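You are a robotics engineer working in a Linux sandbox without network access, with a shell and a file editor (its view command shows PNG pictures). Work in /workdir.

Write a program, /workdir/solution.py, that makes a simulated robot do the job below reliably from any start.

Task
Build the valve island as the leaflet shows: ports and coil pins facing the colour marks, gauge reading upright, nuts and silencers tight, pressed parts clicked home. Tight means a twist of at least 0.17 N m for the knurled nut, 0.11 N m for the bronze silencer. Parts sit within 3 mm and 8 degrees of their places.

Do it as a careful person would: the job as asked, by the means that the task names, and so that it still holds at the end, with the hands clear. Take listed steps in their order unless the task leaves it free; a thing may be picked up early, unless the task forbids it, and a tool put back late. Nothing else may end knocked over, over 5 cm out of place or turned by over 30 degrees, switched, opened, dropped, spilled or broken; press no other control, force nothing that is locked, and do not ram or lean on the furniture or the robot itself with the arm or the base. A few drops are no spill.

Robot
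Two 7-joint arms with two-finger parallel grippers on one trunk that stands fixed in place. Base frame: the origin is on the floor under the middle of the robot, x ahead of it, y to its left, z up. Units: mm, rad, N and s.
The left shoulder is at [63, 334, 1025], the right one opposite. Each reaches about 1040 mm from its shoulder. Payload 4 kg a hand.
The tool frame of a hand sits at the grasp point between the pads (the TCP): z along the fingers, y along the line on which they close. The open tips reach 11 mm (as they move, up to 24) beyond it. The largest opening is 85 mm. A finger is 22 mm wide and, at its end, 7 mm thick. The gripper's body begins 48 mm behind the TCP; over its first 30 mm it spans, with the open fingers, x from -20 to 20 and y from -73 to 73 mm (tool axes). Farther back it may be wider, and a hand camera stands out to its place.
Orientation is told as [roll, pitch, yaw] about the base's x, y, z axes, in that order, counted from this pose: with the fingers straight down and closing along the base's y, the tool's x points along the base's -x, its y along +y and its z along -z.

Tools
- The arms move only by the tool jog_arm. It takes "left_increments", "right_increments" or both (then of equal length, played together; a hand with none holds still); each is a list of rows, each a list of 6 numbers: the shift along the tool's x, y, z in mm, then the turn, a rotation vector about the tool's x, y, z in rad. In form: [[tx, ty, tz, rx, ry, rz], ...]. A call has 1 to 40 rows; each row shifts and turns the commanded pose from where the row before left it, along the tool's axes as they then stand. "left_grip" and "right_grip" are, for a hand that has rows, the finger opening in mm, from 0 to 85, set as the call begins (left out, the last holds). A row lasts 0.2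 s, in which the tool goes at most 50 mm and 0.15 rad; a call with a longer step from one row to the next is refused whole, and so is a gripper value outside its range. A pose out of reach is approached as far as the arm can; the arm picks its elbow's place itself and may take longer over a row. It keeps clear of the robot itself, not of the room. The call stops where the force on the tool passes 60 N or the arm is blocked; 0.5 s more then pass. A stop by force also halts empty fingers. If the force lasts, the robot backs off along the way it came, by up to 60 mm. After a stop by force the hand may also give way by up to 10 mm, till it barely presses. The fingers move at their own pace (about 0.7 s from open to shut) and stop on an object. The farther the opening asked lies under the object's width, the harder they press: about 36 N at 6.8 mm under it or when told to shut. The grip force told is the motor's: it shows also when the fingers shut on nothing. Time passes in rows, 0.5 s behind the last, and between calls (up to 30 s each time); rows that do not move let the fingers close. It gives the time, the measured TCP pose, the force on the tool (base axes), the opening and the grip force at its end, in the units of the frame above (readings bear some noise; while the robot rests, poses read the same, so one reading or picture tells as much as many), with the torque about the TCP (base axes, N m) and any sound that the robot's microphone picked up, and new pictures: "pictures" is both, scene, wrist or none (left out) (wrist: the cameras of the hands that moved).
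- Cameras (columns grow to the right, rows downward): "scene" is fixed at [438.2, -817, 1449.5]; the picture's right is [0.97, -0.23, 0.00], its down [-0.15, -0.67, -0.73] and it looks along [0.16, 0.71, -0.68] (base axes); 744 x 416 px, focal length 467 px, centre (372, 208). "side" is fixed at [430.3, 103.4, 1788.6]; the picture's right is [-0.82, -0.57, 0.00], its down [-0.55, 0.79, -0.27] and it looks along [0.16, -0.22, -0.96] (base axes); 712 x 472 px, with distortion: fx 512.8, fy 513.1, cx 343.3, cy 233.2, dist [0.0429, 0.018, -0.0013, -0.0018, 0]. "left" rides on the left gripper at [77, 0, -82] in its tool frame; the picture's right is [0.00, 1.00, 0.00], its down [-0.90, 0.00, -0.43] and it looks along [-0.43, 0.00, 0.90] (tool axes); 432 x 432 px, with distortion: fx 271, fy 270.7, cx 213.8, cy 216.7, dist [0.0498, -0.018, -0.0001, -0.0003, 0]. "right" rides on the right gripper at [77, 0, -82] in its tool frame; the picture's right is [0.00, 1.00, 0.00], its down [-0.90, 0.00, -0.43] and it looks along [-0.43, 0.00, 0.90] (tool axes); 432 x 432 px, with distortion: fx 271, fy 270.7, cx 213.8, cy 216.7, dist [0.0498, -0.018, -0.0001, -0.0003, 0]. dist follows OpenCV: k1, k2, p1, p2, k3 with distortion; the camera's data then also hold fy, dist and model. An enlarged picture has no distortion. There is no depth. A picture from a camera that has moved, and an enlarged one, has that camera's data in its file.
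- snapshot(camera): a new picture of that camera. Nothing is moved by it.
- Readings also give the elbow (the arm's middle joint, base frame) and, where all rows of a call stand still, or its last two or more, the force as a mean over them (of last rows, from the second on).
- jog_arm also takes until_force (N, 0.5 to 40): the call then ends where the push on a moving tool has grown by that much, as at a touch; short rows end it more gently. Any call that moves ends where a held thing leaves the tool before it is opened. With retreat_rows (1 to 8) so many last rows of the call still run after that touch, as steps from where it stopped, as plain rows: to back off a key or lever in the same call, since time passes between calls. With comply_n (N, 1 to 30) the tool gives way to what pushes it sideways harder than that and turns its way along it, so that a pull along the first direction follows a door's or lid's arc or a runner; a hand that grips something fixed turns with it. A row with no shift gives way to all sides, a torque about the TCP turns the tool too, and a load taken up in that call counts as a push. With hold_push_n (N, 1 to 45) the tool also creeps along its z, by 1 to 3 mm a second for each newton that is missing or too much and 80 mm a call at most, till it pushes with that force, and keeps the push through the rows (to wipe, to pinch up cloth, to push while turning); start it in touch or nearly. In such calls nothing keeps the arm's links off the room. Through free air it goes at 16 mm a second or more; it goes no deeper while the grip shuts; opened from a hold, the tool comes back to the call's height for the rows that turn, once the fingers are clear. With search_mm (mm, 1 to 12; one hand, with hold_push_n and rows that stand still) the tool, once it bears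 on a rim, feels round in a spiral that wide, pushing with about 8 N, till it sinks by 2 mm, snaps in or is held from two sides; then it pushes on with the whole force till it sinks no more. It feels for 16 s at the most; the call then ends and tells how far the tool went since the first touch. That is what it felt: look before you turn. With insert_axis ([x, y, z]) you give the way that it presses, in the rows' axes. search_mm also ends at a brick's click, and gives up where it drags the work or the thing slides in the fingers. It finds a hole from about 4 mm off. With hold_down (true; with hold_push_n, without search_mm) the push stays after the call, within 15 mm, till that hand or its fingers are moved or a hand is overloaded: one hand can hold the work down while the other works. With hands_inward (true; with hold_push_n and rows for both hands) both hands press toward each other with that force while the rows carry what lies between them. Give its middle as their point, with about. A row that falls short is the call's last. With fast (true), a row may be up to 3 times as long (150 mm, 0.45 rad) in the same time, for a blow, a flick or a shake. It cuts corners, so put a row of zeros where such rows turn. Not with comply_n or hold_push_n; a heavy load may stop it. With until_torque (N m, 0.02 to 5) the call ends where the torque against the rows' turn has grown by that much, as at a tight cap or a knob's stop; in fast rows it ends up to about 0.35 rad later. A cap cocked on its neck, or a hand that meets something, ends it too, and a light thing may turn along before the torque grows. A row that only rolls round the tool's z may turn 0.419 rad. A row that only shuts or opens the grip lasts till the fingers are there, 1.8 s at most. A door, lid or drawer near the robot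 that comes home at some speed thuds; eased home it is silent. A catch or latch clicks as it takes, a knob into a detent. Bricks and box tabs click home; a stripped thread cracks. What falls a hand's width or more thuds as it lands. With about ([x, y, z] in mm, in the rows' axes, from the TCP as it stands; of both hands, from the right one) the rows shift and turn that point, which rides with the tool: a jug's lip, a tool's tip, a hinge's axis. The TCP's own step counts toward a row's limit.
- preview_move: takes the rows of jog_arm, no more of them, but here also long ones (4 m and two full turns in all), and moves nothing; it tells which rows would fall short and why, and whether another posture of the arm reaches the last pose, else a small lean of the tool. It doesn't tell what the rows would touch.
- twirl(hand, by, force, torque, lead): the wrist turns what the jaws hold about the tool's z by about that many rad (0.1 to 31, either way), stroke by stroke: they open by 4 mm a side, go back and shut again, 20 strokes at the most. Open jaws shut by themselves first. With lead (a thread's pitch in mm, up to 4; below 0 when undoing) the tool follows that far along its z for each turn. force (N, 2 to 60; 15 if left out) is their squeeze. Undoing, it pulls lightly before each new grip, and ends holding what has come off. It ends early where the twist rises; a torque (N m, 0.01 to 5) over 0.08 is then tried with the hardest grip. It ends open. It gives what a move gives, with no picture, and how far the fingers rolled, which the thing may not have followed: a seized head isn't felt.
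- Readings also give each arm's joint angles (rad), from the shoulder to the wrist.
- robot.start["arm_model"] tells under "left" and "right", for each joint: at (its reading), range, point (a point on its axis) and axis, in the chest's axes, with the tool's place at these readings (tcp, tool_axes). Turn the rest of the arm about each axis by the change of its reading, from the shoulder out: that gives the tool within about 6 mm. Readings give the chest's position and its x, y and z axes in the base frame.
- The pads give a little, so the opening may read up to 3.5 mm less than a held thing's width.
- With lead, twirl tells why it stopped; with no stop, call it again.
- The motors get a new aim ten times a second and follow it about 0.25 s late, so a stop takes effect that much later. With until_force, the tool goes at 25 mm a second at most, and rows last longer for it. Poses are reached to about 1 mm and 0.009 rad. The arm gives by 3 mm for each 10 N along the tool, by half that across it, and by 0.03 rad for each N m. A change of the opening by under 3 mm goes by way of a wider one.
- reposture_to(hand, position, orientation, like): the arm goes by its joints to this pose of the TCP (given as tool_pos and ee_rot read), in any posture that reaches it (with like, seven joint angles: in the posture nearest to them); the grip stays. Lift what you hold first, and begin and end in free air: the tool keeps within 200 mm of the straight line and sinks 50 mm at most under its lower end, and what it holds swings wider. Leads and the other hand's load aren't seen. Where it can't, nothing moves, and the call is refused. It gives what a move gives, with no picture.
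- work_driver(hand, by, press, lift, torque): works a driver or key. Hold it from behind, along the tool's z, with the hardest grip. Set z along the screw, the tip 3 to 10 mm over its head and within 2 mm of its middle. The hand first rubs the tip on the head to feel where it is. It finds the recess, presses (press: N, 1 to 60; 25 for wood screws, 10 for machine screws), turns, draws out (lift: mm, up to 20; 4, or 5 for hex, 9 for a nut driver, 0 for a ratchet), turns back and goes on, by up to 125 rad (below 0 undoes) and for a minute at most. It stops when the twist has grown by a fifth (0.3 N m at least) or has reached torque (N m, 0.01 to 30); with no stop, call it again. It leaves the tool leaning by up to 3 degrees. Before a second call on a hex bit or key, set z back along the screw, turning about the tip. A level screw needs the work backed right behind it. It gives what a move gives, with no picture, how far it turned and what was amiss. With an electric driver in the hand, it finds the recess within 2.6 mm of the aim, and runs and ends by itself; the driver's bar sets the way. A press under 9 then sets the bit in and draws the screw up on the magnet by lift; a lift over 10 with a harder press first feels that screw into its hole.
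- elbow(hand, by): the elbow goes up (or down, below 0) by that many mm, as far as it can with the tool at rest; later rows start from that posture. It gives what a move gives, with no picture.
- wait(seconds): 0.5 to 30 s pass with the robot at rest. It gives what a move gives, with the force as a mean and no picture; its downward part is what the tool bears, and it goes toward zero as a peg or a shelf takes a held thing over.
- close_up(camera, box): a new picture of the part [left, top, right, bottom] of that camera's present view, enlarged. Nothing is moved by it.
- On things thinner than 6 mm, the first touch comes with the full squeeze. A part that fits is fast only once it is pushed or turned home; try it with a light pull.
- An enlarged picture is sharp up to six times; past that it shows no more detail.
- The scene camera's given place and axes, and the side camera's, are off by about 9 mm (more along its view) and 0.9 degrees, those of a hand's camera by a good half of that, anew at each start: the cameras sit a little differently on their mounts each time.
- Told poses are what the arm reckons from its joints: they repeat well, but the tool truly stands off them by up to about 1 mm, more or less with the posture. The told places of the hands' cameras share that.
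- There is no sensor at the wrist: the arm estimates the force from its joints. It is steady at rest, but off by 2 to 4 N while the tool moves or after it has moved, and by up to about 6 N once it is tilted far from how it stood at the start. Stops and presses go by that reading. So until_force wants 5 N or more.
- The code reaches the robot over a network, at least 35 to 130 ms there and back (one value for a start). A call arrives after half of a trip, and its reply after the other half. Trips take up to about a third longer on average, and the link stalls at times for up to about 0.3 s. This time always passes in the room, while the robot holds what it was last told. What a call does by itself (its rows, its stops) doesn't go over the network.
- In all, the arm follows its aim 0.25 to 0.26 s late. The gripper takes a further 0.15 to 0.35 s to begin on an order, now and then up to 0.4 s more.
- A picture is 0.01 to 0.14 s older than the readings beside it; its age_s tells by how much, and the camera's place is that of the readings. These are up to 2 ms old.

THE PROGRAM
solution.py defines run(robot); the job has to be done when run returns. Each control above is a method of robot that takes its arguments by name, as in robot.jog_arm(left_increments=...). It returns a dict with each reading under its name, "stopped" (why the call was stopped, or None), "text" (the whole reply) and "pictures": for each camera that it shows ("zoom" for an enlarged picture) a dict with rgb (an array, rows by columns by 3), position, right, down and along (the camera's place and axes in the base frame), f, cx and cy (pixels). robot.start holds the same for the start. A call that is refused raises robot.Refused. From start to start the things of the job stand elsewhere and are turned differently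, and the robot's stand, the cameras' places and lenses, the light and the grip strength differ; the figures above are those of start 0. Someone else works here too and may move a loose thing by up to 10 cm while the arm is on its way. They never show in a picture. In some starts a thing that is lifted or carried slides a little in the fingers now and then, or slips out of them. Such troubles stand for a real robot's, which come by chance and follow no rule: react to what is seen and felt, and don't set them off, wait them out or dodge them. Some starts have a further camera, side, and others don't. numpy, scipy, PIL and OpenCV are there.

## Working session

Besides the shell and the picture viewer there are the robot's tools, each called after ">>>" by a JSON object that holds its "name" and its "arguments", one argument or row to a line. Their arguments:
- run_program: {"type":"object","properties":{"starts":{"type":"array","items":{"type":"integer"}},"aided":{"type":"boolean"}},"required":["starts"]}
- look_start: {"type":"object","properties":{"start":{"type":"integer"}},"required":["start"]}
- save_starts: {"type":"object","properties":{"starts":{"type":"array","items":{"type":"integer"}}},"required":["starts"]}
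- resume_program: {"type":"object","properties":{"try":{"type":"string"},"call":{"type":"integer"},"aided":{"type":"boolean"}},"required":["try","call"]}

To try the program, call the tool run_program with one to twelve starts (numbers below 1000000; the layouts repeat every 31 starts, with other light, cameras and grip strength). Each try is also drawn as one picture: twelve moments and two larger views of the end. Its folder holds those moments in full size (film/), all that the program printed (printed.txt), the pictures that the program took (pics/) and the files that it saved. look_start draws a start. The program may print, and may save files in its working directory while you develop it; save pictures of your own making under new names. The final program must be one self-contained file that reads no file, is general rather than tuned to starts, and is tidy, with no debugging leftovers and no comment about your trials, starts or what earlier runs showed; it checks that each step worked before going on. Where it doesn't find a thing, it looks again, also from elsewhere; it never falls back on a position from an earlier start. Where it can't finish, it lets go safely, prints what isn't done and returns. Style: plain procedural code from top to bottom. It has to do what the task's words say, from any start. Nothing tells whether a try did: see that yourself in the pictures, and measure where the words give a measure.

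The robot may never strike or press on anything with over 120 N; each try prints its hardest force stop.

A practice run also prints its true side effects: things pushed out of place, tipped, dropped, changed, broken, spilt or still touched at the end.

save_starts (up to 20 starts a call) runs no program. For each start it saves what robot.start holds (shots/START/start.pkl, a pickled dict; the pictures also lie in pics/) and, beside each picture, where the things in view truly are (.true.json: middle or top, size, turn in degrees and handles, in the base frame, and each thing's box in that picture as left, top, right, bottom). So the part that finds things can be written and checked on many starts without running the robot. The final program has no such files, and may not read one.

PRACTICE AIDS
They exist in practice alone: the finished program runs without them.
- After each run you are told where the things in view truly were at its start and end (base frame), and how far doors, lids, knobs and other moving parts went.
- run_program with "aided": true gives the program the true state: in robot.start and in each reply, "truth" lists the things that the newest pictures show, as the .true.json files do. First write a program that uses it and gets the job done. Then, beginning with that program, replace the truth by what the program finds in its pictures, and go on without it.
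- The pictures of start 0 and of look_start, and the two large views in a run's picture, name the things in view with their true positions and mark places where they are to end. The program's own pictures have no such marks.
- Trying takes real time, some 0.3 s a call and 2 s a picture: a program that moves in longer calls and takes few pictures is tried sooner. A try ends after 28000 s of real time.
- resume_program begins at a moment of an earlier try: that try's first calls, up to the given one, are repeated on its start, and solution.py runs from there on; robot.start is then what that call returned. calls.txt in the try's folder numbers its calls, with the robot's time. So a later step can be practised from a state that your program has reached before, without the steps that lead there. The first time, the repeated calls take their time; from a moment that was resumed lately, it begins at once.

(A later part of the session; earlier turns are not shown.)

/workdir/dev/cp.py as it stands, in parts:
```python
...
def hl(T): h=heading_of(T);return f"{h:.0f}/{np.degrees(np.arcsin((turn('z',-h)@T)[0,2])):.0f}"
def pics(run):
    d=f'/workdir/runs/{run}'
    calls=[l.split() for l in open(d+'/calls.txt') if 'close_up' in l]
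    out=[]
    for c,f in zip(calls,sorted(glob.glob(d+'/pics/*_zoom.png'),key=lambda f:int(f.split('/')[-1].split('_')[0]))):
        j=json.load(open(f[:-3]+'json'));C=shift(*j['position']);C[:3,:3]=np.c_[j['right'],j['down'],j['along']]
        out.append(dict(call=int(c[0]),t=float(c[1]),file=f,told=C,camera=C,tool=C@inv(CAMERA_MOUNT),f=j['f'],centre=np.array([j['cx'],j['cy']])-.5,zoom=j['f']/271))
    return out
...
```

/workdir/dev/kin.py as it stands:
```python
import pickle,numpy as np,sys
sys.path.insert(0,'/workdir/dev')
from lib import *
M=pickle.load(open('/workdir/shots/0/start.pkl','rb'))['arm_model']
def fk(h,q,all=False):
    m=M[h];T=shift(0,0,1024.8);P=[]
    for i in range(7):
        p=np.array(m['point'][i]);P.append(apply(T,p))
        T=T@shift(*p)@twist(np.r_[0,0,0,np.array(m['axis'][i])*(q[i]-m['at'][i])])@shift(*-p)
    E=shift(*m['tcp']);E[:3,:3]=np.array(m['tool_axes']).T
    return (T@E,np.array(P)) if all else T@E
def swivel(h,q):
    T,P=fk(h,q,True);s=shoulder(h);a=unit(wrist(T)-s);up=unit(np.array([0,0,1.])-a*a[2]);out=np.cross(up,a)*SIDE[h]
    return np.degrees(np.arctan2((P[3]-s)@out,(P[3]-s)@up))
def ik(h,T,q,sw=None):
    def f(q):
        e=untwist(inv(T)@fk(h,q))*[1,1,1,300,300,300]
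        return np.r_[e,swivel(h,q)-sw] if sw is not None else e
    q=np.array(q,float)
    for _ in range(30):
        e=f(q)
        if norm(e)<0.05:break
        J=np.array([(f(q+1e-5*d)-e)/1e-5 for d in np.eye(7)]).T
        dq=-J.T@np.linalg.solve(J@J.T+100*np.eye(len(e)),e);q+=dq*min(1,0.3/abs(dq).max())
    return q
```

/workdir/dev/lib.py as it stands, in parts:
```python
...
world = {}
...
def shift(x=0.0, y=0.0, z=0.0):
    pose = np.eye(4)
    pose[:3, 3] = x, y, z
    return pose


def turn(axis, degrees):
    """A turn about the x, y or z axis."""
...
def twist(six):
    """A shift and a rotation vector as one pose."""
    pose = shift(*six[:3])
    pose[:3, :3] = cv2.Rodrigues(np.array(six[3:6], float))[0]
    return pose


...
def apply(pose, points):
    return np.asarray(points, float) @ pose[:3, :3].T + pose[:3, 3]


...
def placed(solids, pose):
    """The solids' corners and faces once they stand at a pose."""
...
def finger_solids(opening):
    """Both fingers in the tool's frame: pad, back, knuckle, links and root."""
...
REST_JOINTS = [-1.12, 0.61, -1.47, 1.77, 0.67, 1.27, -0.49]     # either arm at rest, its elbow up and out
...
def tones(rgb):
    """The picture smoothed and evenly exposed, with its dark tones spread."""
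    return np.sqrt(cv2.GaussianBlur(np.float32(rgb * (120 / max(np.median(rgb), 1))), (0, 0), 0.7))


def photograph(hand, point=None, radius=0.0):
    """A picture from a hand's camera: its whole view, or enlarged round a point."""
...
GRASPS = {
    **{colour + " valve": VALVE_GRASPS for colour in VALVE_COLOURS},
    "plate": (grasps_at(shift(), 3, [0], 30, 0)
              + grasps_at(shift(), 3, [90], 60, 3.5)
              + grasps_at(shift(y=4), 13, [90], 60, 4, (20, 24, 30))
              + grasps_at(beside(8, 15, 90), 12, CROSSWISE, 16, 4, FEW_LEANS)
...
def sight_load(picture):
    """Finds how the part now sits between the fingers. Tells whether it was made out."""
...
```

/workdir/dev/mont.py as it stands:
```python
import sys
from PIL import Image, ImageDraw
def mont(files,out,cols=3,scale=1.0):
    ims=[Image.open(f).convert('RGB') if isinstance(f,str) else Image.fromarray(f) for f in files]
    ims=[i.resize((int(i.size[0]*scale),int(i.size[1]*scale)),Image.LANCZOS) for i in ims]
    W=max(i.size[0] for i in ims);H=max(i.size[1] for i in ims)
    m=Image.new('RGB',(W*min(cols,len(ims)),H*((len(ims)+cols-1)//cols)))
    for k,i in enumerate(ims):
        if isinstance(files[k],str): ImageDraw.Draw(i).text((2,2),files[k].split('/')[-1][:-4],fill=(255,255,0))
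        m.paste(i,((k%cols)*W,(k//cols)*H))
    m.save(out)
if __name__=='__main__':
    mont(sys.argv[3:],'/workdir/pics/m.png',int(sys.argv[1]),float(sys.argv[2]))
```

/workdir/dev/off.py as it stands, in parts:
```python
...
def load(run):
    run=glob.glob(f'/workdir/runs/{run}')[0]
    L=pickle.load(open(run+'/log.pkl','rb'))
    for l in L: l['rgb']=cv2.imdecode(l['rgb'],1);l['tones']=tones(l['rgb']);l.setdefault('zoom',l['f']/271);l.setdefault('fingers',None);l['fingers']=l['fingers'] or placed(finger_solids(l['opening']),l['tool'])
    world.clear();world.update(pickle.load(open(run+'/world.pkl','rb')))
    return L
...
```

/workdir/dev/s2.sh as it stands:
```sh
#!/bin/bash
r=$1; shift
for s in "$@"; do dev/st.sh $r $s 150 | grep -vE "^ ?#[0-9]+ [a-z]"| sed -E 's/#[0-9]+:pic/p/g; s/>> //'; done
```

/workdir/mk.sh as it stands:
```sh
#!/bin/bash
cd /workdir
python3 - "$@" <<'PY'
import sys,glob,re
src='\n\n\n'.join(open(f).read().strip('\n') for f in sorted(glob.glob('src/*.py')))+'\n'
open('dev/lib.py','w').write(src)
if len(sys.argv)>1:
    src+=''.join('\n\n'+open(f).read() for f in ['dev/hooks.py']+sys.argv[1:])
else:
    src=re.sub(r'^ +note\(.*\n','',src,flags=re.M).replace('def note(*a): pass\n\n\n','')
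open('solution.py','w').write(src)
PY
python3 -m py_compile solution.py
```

```bash
cd /workdir && cat > dev/q8.py <<'E'
import sys;sys.path.insert(0,'/workdir/dev')
from off import *
from kin import *
D=pickle.load(open('/tmp/D.pkl','rb'))
def fj(h,q):
    m=M[h];T=shift(0,0,1024.8);P=[];A=[]
    for i in range(7):
        p=np.array(m['point'][i]);P.append(apply(T,p));A.append(T[:3,:3]@m['axis'][i])
        T=T@shift(*p)@twist(np.r_[0,0,0,np.array(m['axis'][i])*(q[i]-m['at'][i])])@shift(*-p)
    E=shift(*m['tcp']);E[:3,:3]=np.array(m['tool_axes']).T;T=T@E
    return T,np.c_[np.cross(A,T[:3,3]-np.array(P)),A].T
def track(h,q,path,W,k,q0,lam=0.02):
    q=q.copy()
    for T in [path[0],path[0],*path,path[-1]]:
        P,J=fj(h,q);J[:3]/=1000
        e=np.r_[(T[:3,3]-P[:3,3])/1000,cv2.Rodrigues(T[:3,:3]@P[:3,:3].T)[0].ravel()]
        G=(J*W).T@inv((J*W)@J.T+lam**2*np.eye(6))
        n=k*(q0-q)
        q+=G@e+n-G@(J@n)
    return q
if __name__=='__main__':
    rng=np.random.default_rng(0)
    S=[d for d in D if 'carry' in d[0][2] or 'start_thread' in d[0][2]]
    big=[d for d in S if abs(d[5]-d[4])>25];S=[big[i] for i in rng.permutation(len(big))[:40]]+[S[i] for i in rng.permutation(len(S))[:40]]
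    print(len(big),np.std([d[5]-d[4] for d in S]))
    for name,W,k,q0 in (('pinv',np.ones(7),0,0),('mid.02',np.ones(7),.02,np.array([0,0,0,1.28,0,0,0])),('mid.1',np.ones(7),.1,np.array([0,0,0,1.28,0,0,0])),('rest.02',np.ones(7),.02,np.array(REST_JOINTS)),('rest.1',np.ones(7),.1,np.array(REST_JOINTS)),('rest.3',np.ones(7),.3,np.array(REST_JOINTS))):
        E=np.array([swivel(d[0][3],track(d[0][3],d[1][5],d[2],W,k,q0))-d[5] for d in S])
        print(name,np.median(abs(E[:40])).round(),np.median(abs(E[40:])).round(),np.percentile(E,[5,50,95]).round())
    for d in big[:25]: print(d[0][0],d[0][1],d[0][3],d[1][4][:3,3].round(),d[1][6],d[1][5],round(d[4]),'>',d[0][4][:3,3].round(),d[0][6],d[0][5],round(d[5]))
E
python3 dev/q8.py | sed 's/  */ /g'
```

```text
237 28.043298589794272
pinv 2.0 1.0 [-2. 1. 15.]
mid.02 28.0 23.0 [-47. -25. -6.]
mid.1 43.0 44.0 [-68. -43. -17.]
rest.02 5.0 2.0 [-6. 2. 17.]
rest.1 7.0 6.0 [-11. 4. 20.]
rest.3 8.0 6.0 [-12. 5. 24.]
028_start101 96 left [781. 180. 800.] -76/40 [-0.4 1.6 -1.7 0.8 1.1 1.2 1. ] 98 > [697. -42. 861.] 30/40 [ 0.5 1.2 -0.8 0.9 1.5 1.4 -1.8] 44
028_start101 118 right [558. 68. 769.] 126/20 [ 0.1 1.5 -1.6 1. 1.2 1.4 1.1] 90 > [692. -78. 832.] 1/20 [-0. 1.2 -1.2 1.3 1.4 1.2 -1.2] 62
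028_start101 217 left [510. 253. 773.] -119/20 [-0.7 1.6 -1.7 1.6 1.3 1.5 1.1] 97 > [700. -79. 899.] -0/20 [ 0.4 1.2 -1.2 0.7 1.4 1.4 -1. ] 65
028_start101 348 right [723. -32. 871.] 60/30 [-0.2 1.3 -1.3 1.1 1.1 1. 0.2] 70 > [719. -27. 871.] 20/30 [ 0. 1. -0.9 1.3 1.2 0.8 -0.9] 43
028_start101 448 right [ 841. -471. 782.] -10/30 [-0.4 1.2 -0.7 1. 1. 0.7 -0.6] 39 > [ 732. -209. 837.] 60/30 [-0.5 1.3 -1.2 1.2 0.9 0.9 0.5] 65
028_start101 454 right [ 742. -194. 816.] 60/29 [-0.4 1.3 -1.2 1.2 0.9 0.9 0.5] 65 > [ 738. -190. 816.] 21/29 [-0.2 1. -0.7 1.5 1. 0.5 -0.6] 34
028_start101 509 right [551. -0. 770.] -180/-40 [ 0.2 1.3 -1.1 1.9 2. 1.4 1. ] 60 > [ 687. -226. 831.] 80/50 [-0.7 1.7 -1.7 1.2 1. 1.2 1. ] 100
028_start101 513 right [ 690. -207. 811.] 80/53 [-0.7 1.7 -1.7 1.2 1. 1.1 1. ] 100 > [ 677. -198. 811.] 40/52 [-0.4 0.9 -0.5 1.9 0.9 -0.4 -0. ] 23
028_start101 569 right [ 595. -196. 772.] 169/-40 [-0.2 1.2 -1.1 2.1 2.1 1.3 0.9] 57 > [ 664. -276. 838.] 51/50 [-1. 1.7 -1.7 1.7 1.5 0.8 0.1] 101
028_start104 101 left [746. 231. 768.] -1/40 [-0.3 1.1 -0.8 1.7 2.1 0.7 -1.8] 41 > [ 531. -193. 792.] -90/40 [ 0.1 1.4 -1.3 1.3 1.2 0.7 0.3] 72
028_start104 137 left [503. 356. 771.] -108/20 [-0.9 1.5 -1.5 1.7 1.2 1.4 1.2] 85 > [641. -79. 834.] 0/20 [ 0.3 1.2 -1. 1. 1.3 1.2 -1.3] 54
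028_start104 156 right [ 484. -113. 769.] 131/20 [-0.4 1.4 -1.5 1.6 1.1 1.3 1.1] 81 > [ 644. -134. 830.] -0/20 [-0.1 1. -1. 1.5 1.3 1. -1.3] 47
028_start104 276 right [674. 75. 870.] 70/30 [-0. 1.3 -1.3 1.1 1.1 1. 0.2] 70 > [670. 78. 870.] 30/30 [ 0.2 1. -0.9 1.3 1.2 0.8 -0.9] 43
028_start104 493 right [ 579. -530. 786.] 83/10 [-1. 1.3 -1.3 1.3 1.1 1.3 1.2] 70 > [ 674. -235. 841.] -30/10 [-0.2 1. -0.8 1.3 0.9 1.1 -1.3] 39
028_start105 118 left [719. 244. 771.] 12/10 [-0.2 1.2 -0.8 1.1 1. 1.1 -0.9] 43 > [606. 122. 796.] -120/10 [-0.2 1.3 -1.3 1.2 1.1 1.4 1.2] 70
028_start105 194 right [582. -15. 771.] 95/30 [-0.3 1.4 -1.3 1.4 1. 0.9 0.7] 72 > [748. 78. 894.] 0/30 [ 0.5 1.1 -0.7 0.7 1.1 1.1 -1. ] 38
028_start105 212 right [ 570. -134. 772.] 7/20 [-0. 0.9 -0.7 1.8 1.4 0.6 -1.4] 31 > [606. 116. 796.] 90/20 [ 0.2 1.4 -1.3 1. 1. 1.1 0.5] 73
028_start105 228 left [608. 123. 773.] -90/20 [-0.4 1.3 -1.3 1.4 1. 1.1 0.7] 69 > [751. 23. 898.] -0/21 [ 0.2 1.1 -0.8 0.8 1. 1.2 -0.8] 43
028_start105 345 left [539. -73. 770.] -80/30 [-0. 1.2 -1.1 1.6 1.1 0.6 0.1] 57 > [751. 76. 894.] -0/30 [ 0.2 0.9 -0.6 1.2 1. 0.8 -1. ] 29
028_start105 434 right [769. 16. 871.] 50/40 [-0.1 1.2 -1.2 1.1 1.1 0.7 -0.1] 63 > [766. 22. 870.] 10/40 [ 0.4 0.9 -0.3 1.2 1. 0.5 -1.1] 15
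028_start105 495 left [761. -28. 870.] -10/40 [ 0.3 1. -0.6 1.2 1.4 0.7 -1.3] 30 > [767. -18. 870.] -50/40 [-0.1 1.3 -1.3 1.1 1.3 0.8 -0.1] 70
028_start105 572 right [ 788. -144. 816.] 40/33 [-0.3 1.2 -1.1 1.2 1.1 0.7 -0. ] 58 > [ 785. -138. 816.] -0/32 [ 0.1 1. -0.4 1.3 1. 0.6 -1. ] 21
028_start105 645 right [ 665. -316. 786.] 86/20 [-0.6 1.4 -1.4 1.2 1. 1.3 1. ] 77 > [ 771. -195. 841.] 0/20 [-0.1 1.1 -0.9 1.1 1.1 1. -0.8] 46
028_start106 58 left [739. 167. 769.] 2/20 [-0.1 1.2 -1. 1.2 1.4 1. -1.1] 53 > [556. 172. 794.] -90/20 [-0.5 1.4 -1.5 1.6 1.2 1.1 0.6] 81
028_start106 74 right [555. 162. 769.] 90/30 [ 0.1 1.5 -1.4 1.2 1.3 1. 0.3] 80 > [688. 82. 830.] 0/30 [ 0.3 1.2 -1. 1.1 1.5 1.2 -1.4] 53
```

```bash
cd /workdir; python3 dev/cp.py 036_start654320 75 135 300
```

```text
75 152.4 [781. 299. 848.] -54/30 2.7
82 163.6 [611. 297. 925.] -3/30 1.0
85 171.4 [730. 321. 847.] -83/30 1.0
86 175.6 [729. 321. 847.] -83/30 2.2
89 178.6 [729. 279. 851.] -82/20 2.7
93 189.6 [663. 108. 863.] 60/20 1.4
105 213.3 [649.  94. 864.] 62/30 2.5
109 220.9 [579. 429. 848.] 30/30 1.0
110 221.1 [579. 429. 848.] 30/30 2.2
114 227.7 [619. 452. 849.] 30/-20 2.4
121 246.7 [626. 158. 924.] -17/30 1.0
123 259.1 [709.  80. 942.] -0/25 1.0
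125 261.2 [468.  82. 942.] -0/26 1.0
127 263.3 [469. 350. 942.] -0/26 1.0
129 265.4 [709. 350. 942.] -0/25 1.0
132 285.3 [693. 200. 845.] -12/30 1.0
133 291.9 [693. 200. 845.] -12/30 2.2
135 301.6 [658. 233. 942.] -30/26 1.0
```

View /workdir/pics/m.png

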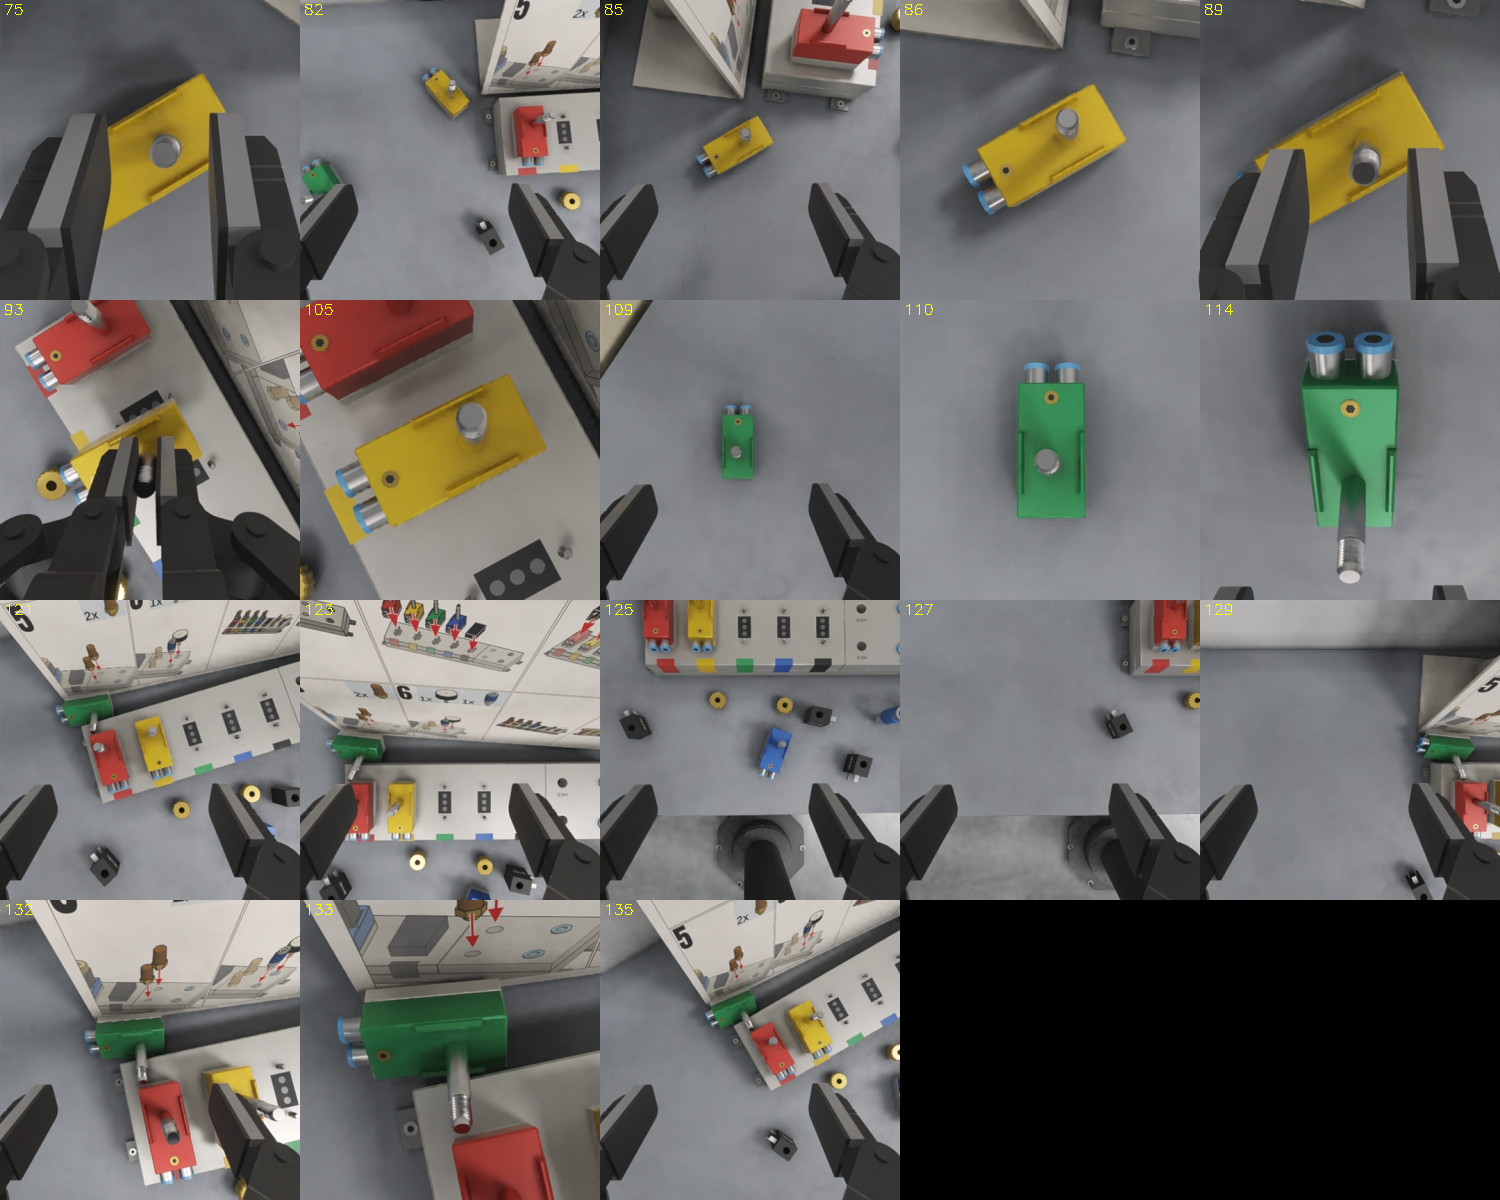

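```bash
cd /workdir; python3 - <<'E'
import sys;sys.path.insert(0,'/workdir/dev')
from cp import *
for run in ('036_start1003','036_start48279'):
    P=pics(run);print(run)
    print('; '.join(f"{p['call']}:{p['tool'][0,3]:.0f},{p['tool'][1,3]:.0f},{p['tool'][2,3]:.0f} {hl(p['tool'])}" for p in P[21:] if p['zoom']>1.1))
E
```

```text
036_start1003
52:500,281,848 -14/30; 55:534,271,851 -14/10; 59:644,82,833 -0/10; 67:629,83,864 -1/30; 71:693,331,848 -36/30; 74:721,310,849 -36/20; 78:642,28,830 -0/20; 88:629,29,863 0/30; 92:713,236,848 -9/30; 95:745,231,846 -1/40; 99:534,-193,794 -90/40; 109:532,-240,848 90/30; 112:532,-206,850 90/20; 116:640,-24,830 0/20; 124:629,-25,863 0/30; 130:513,388,848 -108/30; 133:504,357,850 -108/20; 137:642,-79,832 0/20; 145:628,-79,863 0/30; 150:509,-140,837 131/30; 153:485,-112,796 131/20; 157:644,-133,830 0/20; 164:629,-132,853 -0/30; 169:468,211,844 -99/30; 172:463,172,812 -100/10; 176:652,82,897 -0/10; 184:635,82,889 0/30; 188:575,141,844 27/30; 191:610,158,811 28/10; 195:653,28,896 0/10; 202:635,29,888 -0/30; 207:599,52,844 118/30; 210:581,88,811 148/10; 214:654,-25,898 -0/10; 221:635,-26,888 -0/30; 226:626,181,845 -15/30; 229:663,173,812 -48/11; 233:520,3,799 -90/10; 242:521,-41,844 90/30; 245:520,-4,811 90/20; 249:652,-78,896 1/21; 256:635,-80,888 -0/30; 260:748,-507,838 10/30; 263:781,-502,794 10/30; 267:668,58,892 70/30; 275:667,57,889 70/30; 286:667,57,889 70/30; 315:643,61,912 32/30; 360:543,-303,839 50/30; 363:568,-273,794 50/20; 367:660,11,892 50/20; 393:640,15,913 20/30; 397:656,-534,838 10/30; 400:695,-526,795 10/20; 404:666,-45,892 60/20; 431:642,-42,912 26/30; 435:532,-356,837 50/30; 438:556,-326,796 50/20; 442:664,-101,891 60/20; 467:640,-95,912 22/30; 471:442,-216,859 70/30; 474:454,-181,822 70/20; 478:682,-210,838 60/20; 504:673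,-221,867 58/30; 508:428,-364,859 50/30; 511:454,-335,823 50/10; 515:635,-209,839 70/10; 537:625,-222,867 64/30; 541:575,-569,861 83/30; 544:580,-530,822 83/10; 548:675,-234,841 -30/10; 557:660,-225,864 -31/30; 563:658,-342,865 30/30; 566:693,-323,833 30/10; 570:621,-260,846 40/10; 583:607,-271,868 40/30; 587:627,55,895 0/30; 590:627,-52,895 -0/30; 594:627,-195,896 0/30
036_start48279
52:566,237,855 63/20; 55:574,254,850 64/20; 59:742,132,833 0/20; 67:728,131,864 0/30; 71:866,354,848 38/30; 74:882,369,846 38/40; 78:731,76,829 0/40; 85:729,77,864 -0/30; 89:716,335,849 -22/30; 92:748,322,850 -21/20; 96:742,22,831 -0/20; 106:728,23,863 -0/30; 110:676,249,848 -8/30; 113:717,244,850 11/10; 122:608,120,797 -120/10; 134:588,86,848 60/30; 137:616,111,850 110/20; 141:740,-30,831 0/20; 148:730,-29,863 -1/30; 152:526,-321,838 45/30; 155:549,-299,795 44/20; 159:738,-84,830 -0/20; 167:730,-83,852 -0/30; 172:617,368,851 52/20; 175:629,386,810 52/20; 179:751,131,896 0/20; 186:735,131,888 0/30; 191:585,-49,847 95/30; 194:580,-15,809 95/30; 198:748,79,893 0/30; 208:736,78,888 -1/30; 212:536,-138,845 6/30; 215:568,-134,811 7/20; 219:608,116,798 90/20; 228:608,163,844 -90/30; 231:607,124,811 -90/20; 235:752,22,895 -0/20; 243:735,23,888 -0/30; 247:598,54,844 -27/30; 250:631,36,811 -4/10; 254:607,31,799 -90/10; 263:607,-14,844 90/30; 266:608,26,811 90/20; 270:752,-29,894 0/20; 278:736,-30,887 -0/30; 283:623,-13,840 -60/30; 286:641,-43,793 -60/30; 290:750,132,892 -0/30; 351:736,135,913 -4/30; 355:531,-38,838 -80/30; 358:536,-73,793 -80/30; 362:749,77,893 -0/30; 427:743,99,913 -32/30; 432:610,-181,838 60/30; 435:626,-154,791 60/40; 439:757,2,891 50/40; 507:745,49,912 -38/30; 511:662,104,839 0/30; 516:691,103,794 -0/30; 520:743,-25,892 -10/30; 568:737,-32,912 2/30; 572:554,-257,860 50/30; 575:578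,-231,820 50/30; 579:774,-156,836 40/30; 606:756,-147,867 14/30; 610:633,-130,859 50/30; 613:657,-100,822 50/20; 624:654,-104,840 21/30; 627:688,-89,801 6/20; 631:610,-225,795 120/21; 639:627,-256,839 120/30; 642:606,-215,798 120/-40; 646:736,-176,830 80/50; 652:736,-178,830 80/51; 658:736,-177,831 80/50; 665:604,-240,803 80/49; 673:581,-253,859 50/30; 676:606,-223,822 50/20; 680:724,-153,836 40/20; 705:707,-156,866 26/30; 709:662,-352,860 86/30; 712:666,-316,821 86/20; 716:771,-196,838 -0/20; 723:755,-194,863 -2/30; 727:661,-196,864 -0/30; 730:697,-194,833 0/10; 734:713,-201,844 10/10; 749:700,-202,868 10/30; 753:727,104,895 0/30; 756:726,-3,895 -0/30; 760:728,-146,895 -0/30
```

```bash
cd /workdir && sed -n 264,360p runs/036_start1003/calls.txt | awk '{printf "%s:%s%s ",$1,$2,($4=="jog_arm"?"":"("substr($4,1,3)")")}'; echo; python3 dev/cp.py 036_start1003 263 315 300; cp pics/m.png pics/m1.png; sed -n 613,672p runs/036_start48279/calls.txt | awk '{printf "%s:%s%s ",$1,$2,($4=="jog_arm"?"":"("substr($4,1,3)")")}'; echo;  sed -n 113,134p runs/036_start48279/calls.txt | awk '{printf "%s:%s%s ",$1,$2,($4=="jog_arm"?"":"("substr($4,1,3)")")}'; echo; python3 dev/cp.py 036_start48279 613 665 300 >/dev/null
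```

```text
264:479.9 265:481.3 266:488.8 267:488.9(clo) 268:490.6 269:492.2 270:509.4 271:510.6 272:511.7 273:513.1 274:514.4 275:514.5(clo) 276:516.1 277:517.1 278:518.1 279:519.2 280:520.8 281:538.0 282:539.2 283:540.2 284:541.8 285:543.4 286:543.5(clo) 287:545.1 288:546.3 289:547.3 290:548.4 291:549.4 292:550.9 293:552.8 294:554.2 295:555.2 296:555.4(pre) 297:556.8 298:558.0 299:559.0 300:567.2 301:575.0 302:582.1 303:583.3 304:585.5 305:586.5 306:587.7 307:588.7 308:589.8 309:590.8 310:591.8 311:593.0 312:594.2 313:594.5(pre) 314:596.1 315:596.2(clo) 316:598.0 317:599.7 318:602.5 319:603.7 320:604.9 321:606.1 322:607.4 323:608.6 324:609.8 325:611.6 326:613.0 327:614.2 328:615.2 329:616.6 330:617.6 331:619.4 332:622.2 333:623.4 334:624.6 335:625.9 336:627.1 337:628.3 338:629.5 339:631.3 340:632.7 341:633.9 342:634.9 343:636.4 344:637.3 345:638.7 346:641.6 347:642.8 348:644.0 349:645.2 350:646.5 351:647.7 352:649.5 353:650.9 354:652.1 355:653.1 356:654.5 357:666.3(pre) 358:668.8 359:668.9(clo) 360:669.1(clo) 
263 477.9 [ 781. -502.  794.] 10/30 2.2
267 488.9 [668.  58. 892.] 70/30 1.5
275 514.5 [667.  57. 889.] 70/30 1.5
286 543.5 [667.  57. 889.] 70/30 1.5
315 596.2 [643.  61. 912.] 32/30 2.6
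613:1031.2(clo) 614:1033.8 615:1035.2 616:1037.2 617:1038.4 618:1038.7(pre) 619:1040.7 620:1040.8(clo) 621:1042.8(pre) 622:1044.1 623:1044.2(clo) 624:1044.8(clo) 625:1049.2(pre) 626:1050.8 627:1050.9(clo) 628:1053.2 629:1054.6 630:1060.4 631:1060.5(clo) 632:1061.6 633:1064.0 634:1065.6 635:1066.8 636:1067.7(pre) 637:1069.4 638:1069.4(clo) 639:1070.5(clo) 640:1072.0(pre) 641:1074.9 642:1074.9(clo) 643:1077.1 644:1078.5 645:1083.8 646:1083.9(clo) 647:1085.3 648:1086.9 649:1092.7 650:1094.0 651:1095.6 652:1095.7(clo) 653:1097.2 654:1098.7 655:1103.9 656:1105.3 657:1106.8 658:1106.9(clo) 659:1108.4 660:1109.4 661:1111.0 662:1121.7 663:1123.1 664:1126.2 665:1126.3(clo) 666:1127.4 667:1129.7 668:1130.7 669:1132.0 670:1134.3(pre) 671:1136.7 672:1136.8(clo) 
113:202.0(clo) 114:206.3 115:208.2 116:214.0 117:215.3 118:216.9 119:217.9 120:218.9 121:219.8 122:219.9(clo) 123:221.9 124:223.1 125:224.2 126:225.5 127:226.7 128:227.8 129:233.2 130:234.5(rep) 131:234.8(pre) 132:238.2 133:238.3(clo) 134:239.1(clo) 
```

View /workdir/pics/m1.png

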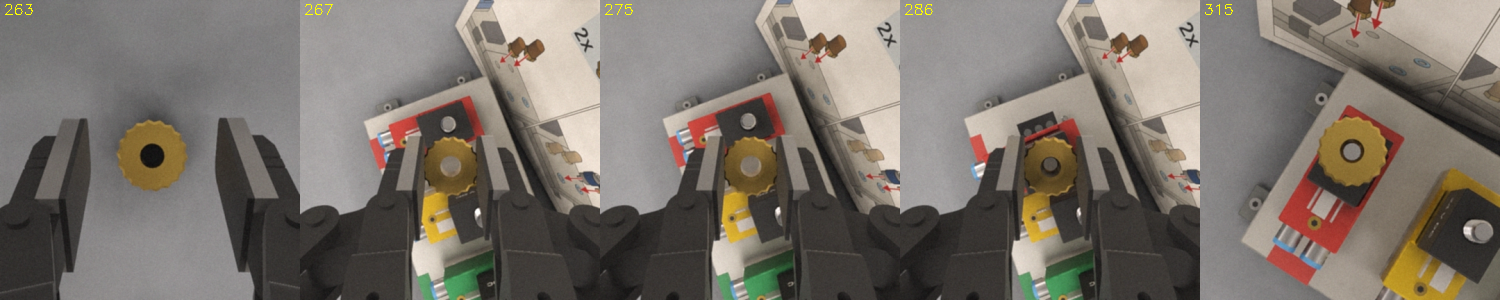

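View /workdir/pics/m.png

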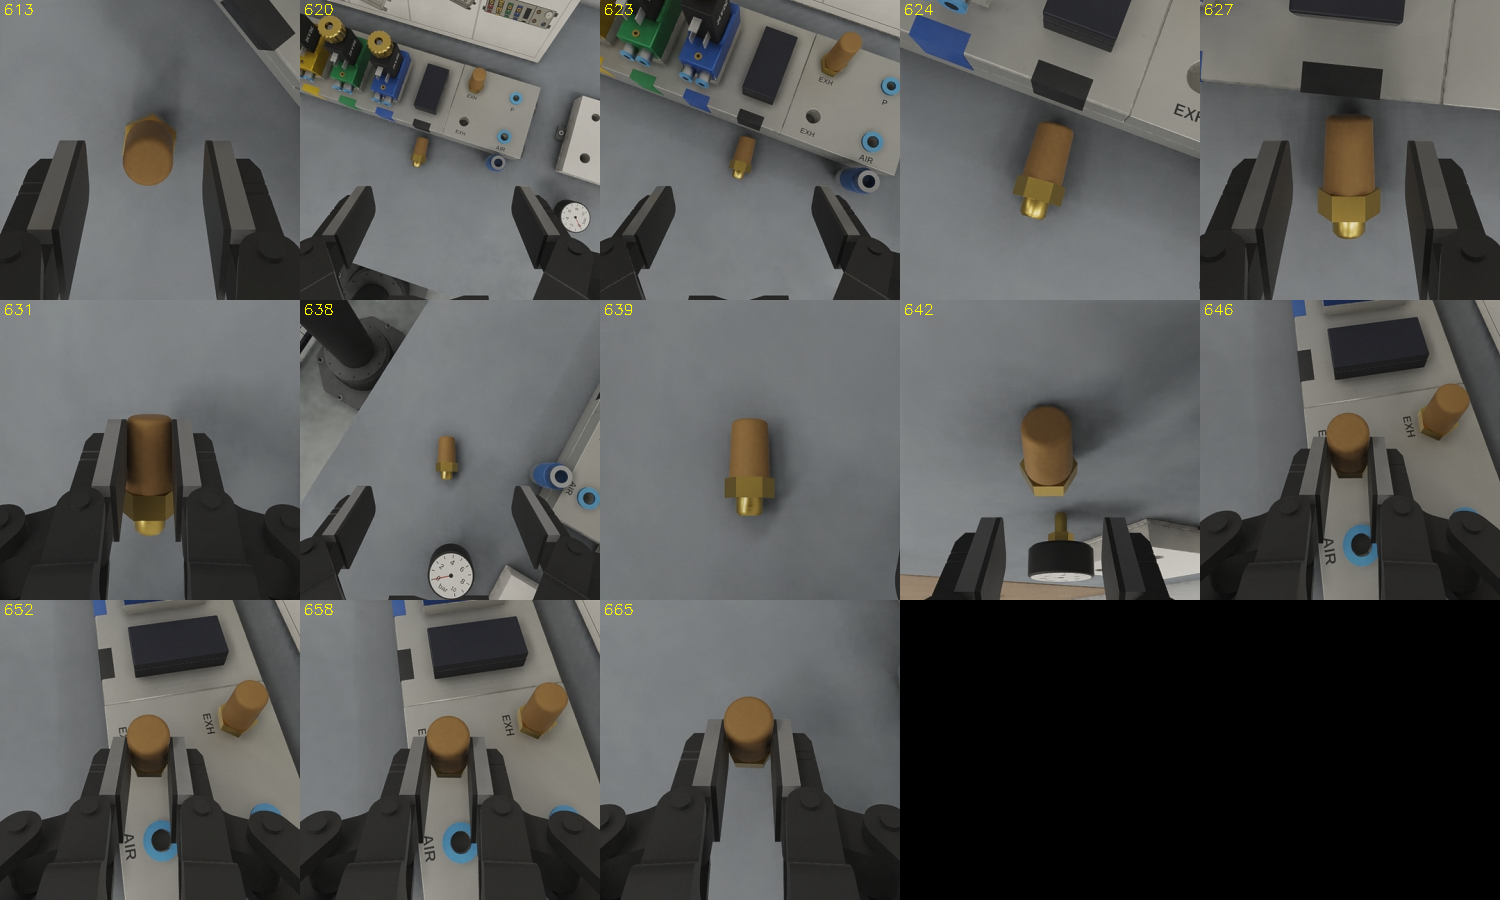

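```bash
cd /workdir; cat > solution.py <<'E'
def run(robot):
    print("\n".join(l for l in robot.start["text"].split("\n") if not l.startswith(("right_","chest")))[:1500])
E
cat runs/036_start48279/printed.txt; python3 dev/cp.py 036_start48279 107 134 300
```

```text
The valve island is built.
109 183.5 [676. 249. 848.] -8/30 1.0
110 183.9 [676. 249. 848.] -8/30 2.3
113 202.0 [717. 244. 850.] 11/10 2.8
122 219.9 [608. 120. 797.] -120/10 1.7
133 238.3 [588.  86. 848.] 60/30 1.0
134 239.1 [588.  86. 848.] 60/30 2.3
```

>>> {"name": "resume_program", "arguments": {
  "try": "036_start48279",
  "call": 116
}}

```text
start 48279: the program ran to its end; ended at 214 s after 0 calls; force stops 0; side effects: vm valve3 is still touched; picture: runs/039_start48279/film.png
truly, at the start (base frame, mm): solenoid coil middle [628.0, 386.0, 755.0], turned -38.0 degrees; solenoid coil middle [579.0, -133.0, 755.0], turned 97.0 degrees; solenoid coil middle [638.0, 36.0, 755.0], turned 86.0 degrees; solenoid coil middle [581.0, -13.0, 755.0], turned 5.0 degrees; red valve middle [575.0, 257.0, 775.0], turned -27.0 degrees; knurled nut middle [704.0, 105.0, 747.0], turned 116.0 degrees; yellow valve middle [894.0, 380.0, 775.0], turned -52.0 degrees; knurled nut middle [644.0, -49.0, 747.0], turned -58.0 degrees; green valve middle [751.0, 323.0, 775.0], turned -112.0 degrees; knurled nut middle [538.0, -78.0, 747.0], turned -146.0 degrees; blue valve middle [720.0, 245.0, 775.0], turned 101.0 degrees; knurled nut middle [631.0, -145.0, 747.0], turned -64.0 degrees; blanking plate middle [556.0, -294.0, 748.0], turned 135.0 degrees; bronze silencer middle [659.0, -97.0, 762.0], turned -47.0 degrees; bronze silencer middle [581.0, -226.0, 762.0], turned -55.0 degrees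; air coupling middle [701.0, -195.0, 766.0], turned 63.0 degrees
truly, at the end (base frame, mm): solenoid coil middle [628.0, 386.0, 755.0], turned -38.0 degrees; solenoid coil middle [579.0, -133.0, 755.0], turned 97.0 degrees; solenoid coil middle [638.0, 36.0, 755.0], turned 86.0 degrees; solenoid coil middle [581.0, -13.0, 755.0], turned 5.0 degrees; red valve middle [764.0, 132.0, 811.0], turned -90.0 degrees; knurled nut middle [704.0, 105.0, 747.0], turned 116.0 degrees; yellow valve middle [764.0, 78.0, 811.0], turned -90.0 degrees; knurled nut middle [644.0, -49.0, 747.0], turned -58.0 degrees; green valve middle [764.0, 24.0, 811.0], turned -90.0 degrees; knurled nut middle [538.0, -78.0, 747.0], turned -146.0 degrees; blue valve middle [614.0, 114.0, 775.0], turned 19.0 degrees; knurled nut middle [631.0, -145.0, 747.0], turned -64.0 degrees; blanking plate middle [556.0, -294.0, 748.0], turned 135.0 degrees; bronze silencer middle [659.0, -97.0, 762.0], turned -47.0 degrees; bronze silencer middle [581.0, -226.0, 762.0], turned -55.0 degrees; air coupling middle [701.0, -195.0, 766.0], turned 63.0 degrees
clock: 214.0
left_tool_pos: [609.0, 123.1, 820.2]
left_ee_rot: [-0.011, 0.164, 1.042]
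left_contact_force: [-4.2, 10.4, 36.0]
left_moment: [0.04, 0.12, 0.05]
left_width: 7.6
left_finger_force: 35.3
left_joint angles: [-0.206, 1.267, -1.314, 1.204, 1.044, 1.379, 1.187]
left_elbow: [449.1, 422.0, 1156.9]
left joints allow a turn about the tool's z of: [1.92, -5.411]
```

View /workdir/pics/m.png

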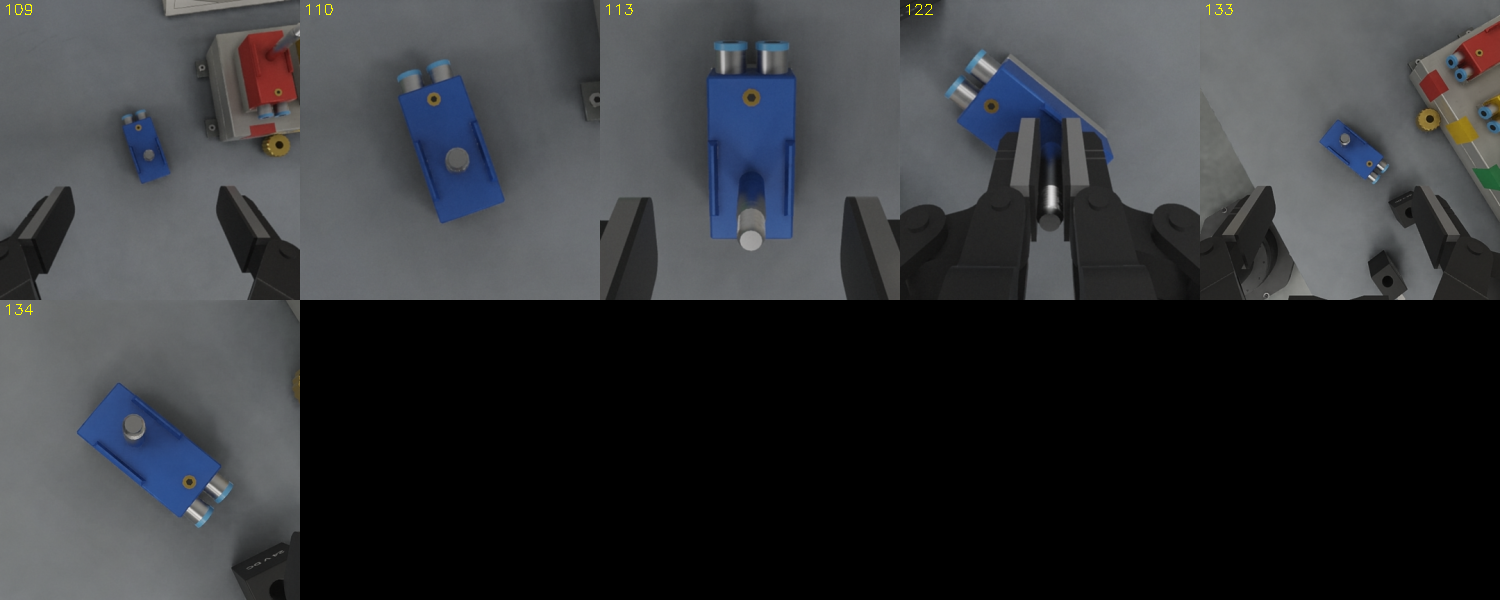

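```bash
cd /workdir && ./mk.sh dev/none.py; cat >> dev/cp.py <<'E'
def full(p,hand,opening,err=None):
    """a clean run's picture as photograph() gives it"""
    rgb=cv2.imread(p['file'])[...,::-1].copy();err=world['mount error'][hand]
    return dict(p,rgb=rgb,tones=tones(rgb),camera=p['told']@err,fingers=placed(finger_solids(opening),p['tool']))
def snap(run,step):
    S=pickle.load(open(f'/workdir/runs/{run}/snap.pkl','rb'))[step];world.clear();world.update(pickle.loads(S[1]))
E
cat > /tmp/t.py <<'E'
import sys;sys.path.insert(0,'/workdir/dev')
from cp import *
L=load('037_start1003');snap('037_start1003',9)
X=[inv(l['told'])@l['tool'] for l in L if l['hand']=='right'][0]
lib.note=print
P={p['call']:dict(p,tool=p['told']@X) for p in pics('036_start1003')}
g=min((g for g in GRASPS['nut'] if g['cost']<2 and abs(np.degrees(np.arcsin(g['tool'][0,2]))-30)<1),key=lambda g:g['cost'])
world['load']=dict(hand='right',kind='nut',grasp=g,held=turn('z',70)@g['tool'])
ims=[]
for c in (267,275,286):
    p=full(P[c],'right',24);sight_load(p);pose=p['tool']@inv(world['load']['held']);print(pose[:3,3],pose[:3,2])  if 0 else None
E
sed -i 's/^ims=\[\]/ims=[];lib.tool_pose=lambda h:p["tool"]/; s/  if 0 else None/;m=sight_manifold(p,"right",np.array(STEPS[9][1]));print(apply(m,STEPS[9][1]));ims.append(draw(p,[(SOLIDS["nut"],pose),(SOLIDS["coil"],m@shift(8,108,28))],2)[250:650,230:630])/' /tmp/t.py; echo "mont(ims,'/workdir/pics/m.png',3)" >> /tmp/t.py; python3 /tmp/t.py; ./dev/s2.sh 037_start1003 9 10 | cut -c1-130 | grep -v -E 'climb|twist'; cat runs/0{28,29,34,37}_*/log.txt | grep -a -A8 'in hand nut' | grep -a '>> touch' | sed 's/\[/ /' | awk '{print $5}' | sort -n | awk '{a[NR]=$1}END{for(i=1;i<=6;i++)printf a[i]" ";printf "... %s ... ",a[int(NR/2)];for(i=NR-14;i<=NR;i++)printf a[i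]" ";print NR}'
```

```text
in hand nut 0.7000668208941023 [1.03 0.31 0.12] [ 0.01 -0.06  0.01]
[670.4   64.88 863.21] [0. 0. 1.]
manifold 0.5953611272440338 0.38620689655172413 [-0.13  0.11  0.29]
[676.2   82.8  834.17]
in hand nut 0.7128475761273306 [0.08 0.02 0.12] [ 0.   -0.04 -0.  ]
[670.09  63.63 860.32] [0. 0. 1.]
manifold 0.5805099582816498 0.4068058778035576 [0.04 0.09 0.37]
[676.37  82.78 834.25]
in hand nut 0.6674890203777625 [-0.3   0.04  0.08] [ 0.   -0.08  0.  ]
[669.32  63.75 860.38] [0. 0. 1.]
manifold 0.3013967040669157 0.3934049079754601 [-0.32  0.12  0.27]
[676.33  82.69 833.88]
== STEP 9 nut call 272 t 478.6 real 525 parts 17
p74 p75 LEG nut right c0.4 w24 o38/38 50/30>70/30 [ 570.38 -270.77 740.1 ] tilt0 score0.64
p76 confirm nut 0.81 1.0 [0.23 0.12 0. ]
p77 in hand nut 0.71 [ 0.16 -0.23 0.05] [-0.01 -0.06 -0.01]
touch [ 0.3 0.25 7.83 0. -0. -0. ]
p78 sits nut 0.76 [ 0.48 -0.47 0.21] [-0.03 0.12 0. ]
== STEP 10 nut call 320 t 573.7 real 628 parts 17
p79 p80 LEG nut right c0.2 w24 o38/38 10/20>50/20 [ 698.67 -526.52 740.1 ] tilt0 score0.62
p81 confirm nut 0.73 1.0 [ 0.04 -0.18 -0. ]
p82 in hand nut 0.75 [ 0.65 -0.04 0.09] [ 0.01 0.07 -0. ]
touch [ 0.06 0.02 8.22 -0. -0. 0. ]
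p83 sits nut 0.75 [0.24 0.15 0.09] [-0.11 0.07 -0. ]
0.41 6.18 6.5 6.52 6.77 6.81 ... 7.71 ... 8.32 8.33 8.4 8.4 8.43 8.52 8.52 8.61 8.94 10.19 10.68 10.93 11.17 11.46 12.65 155
```

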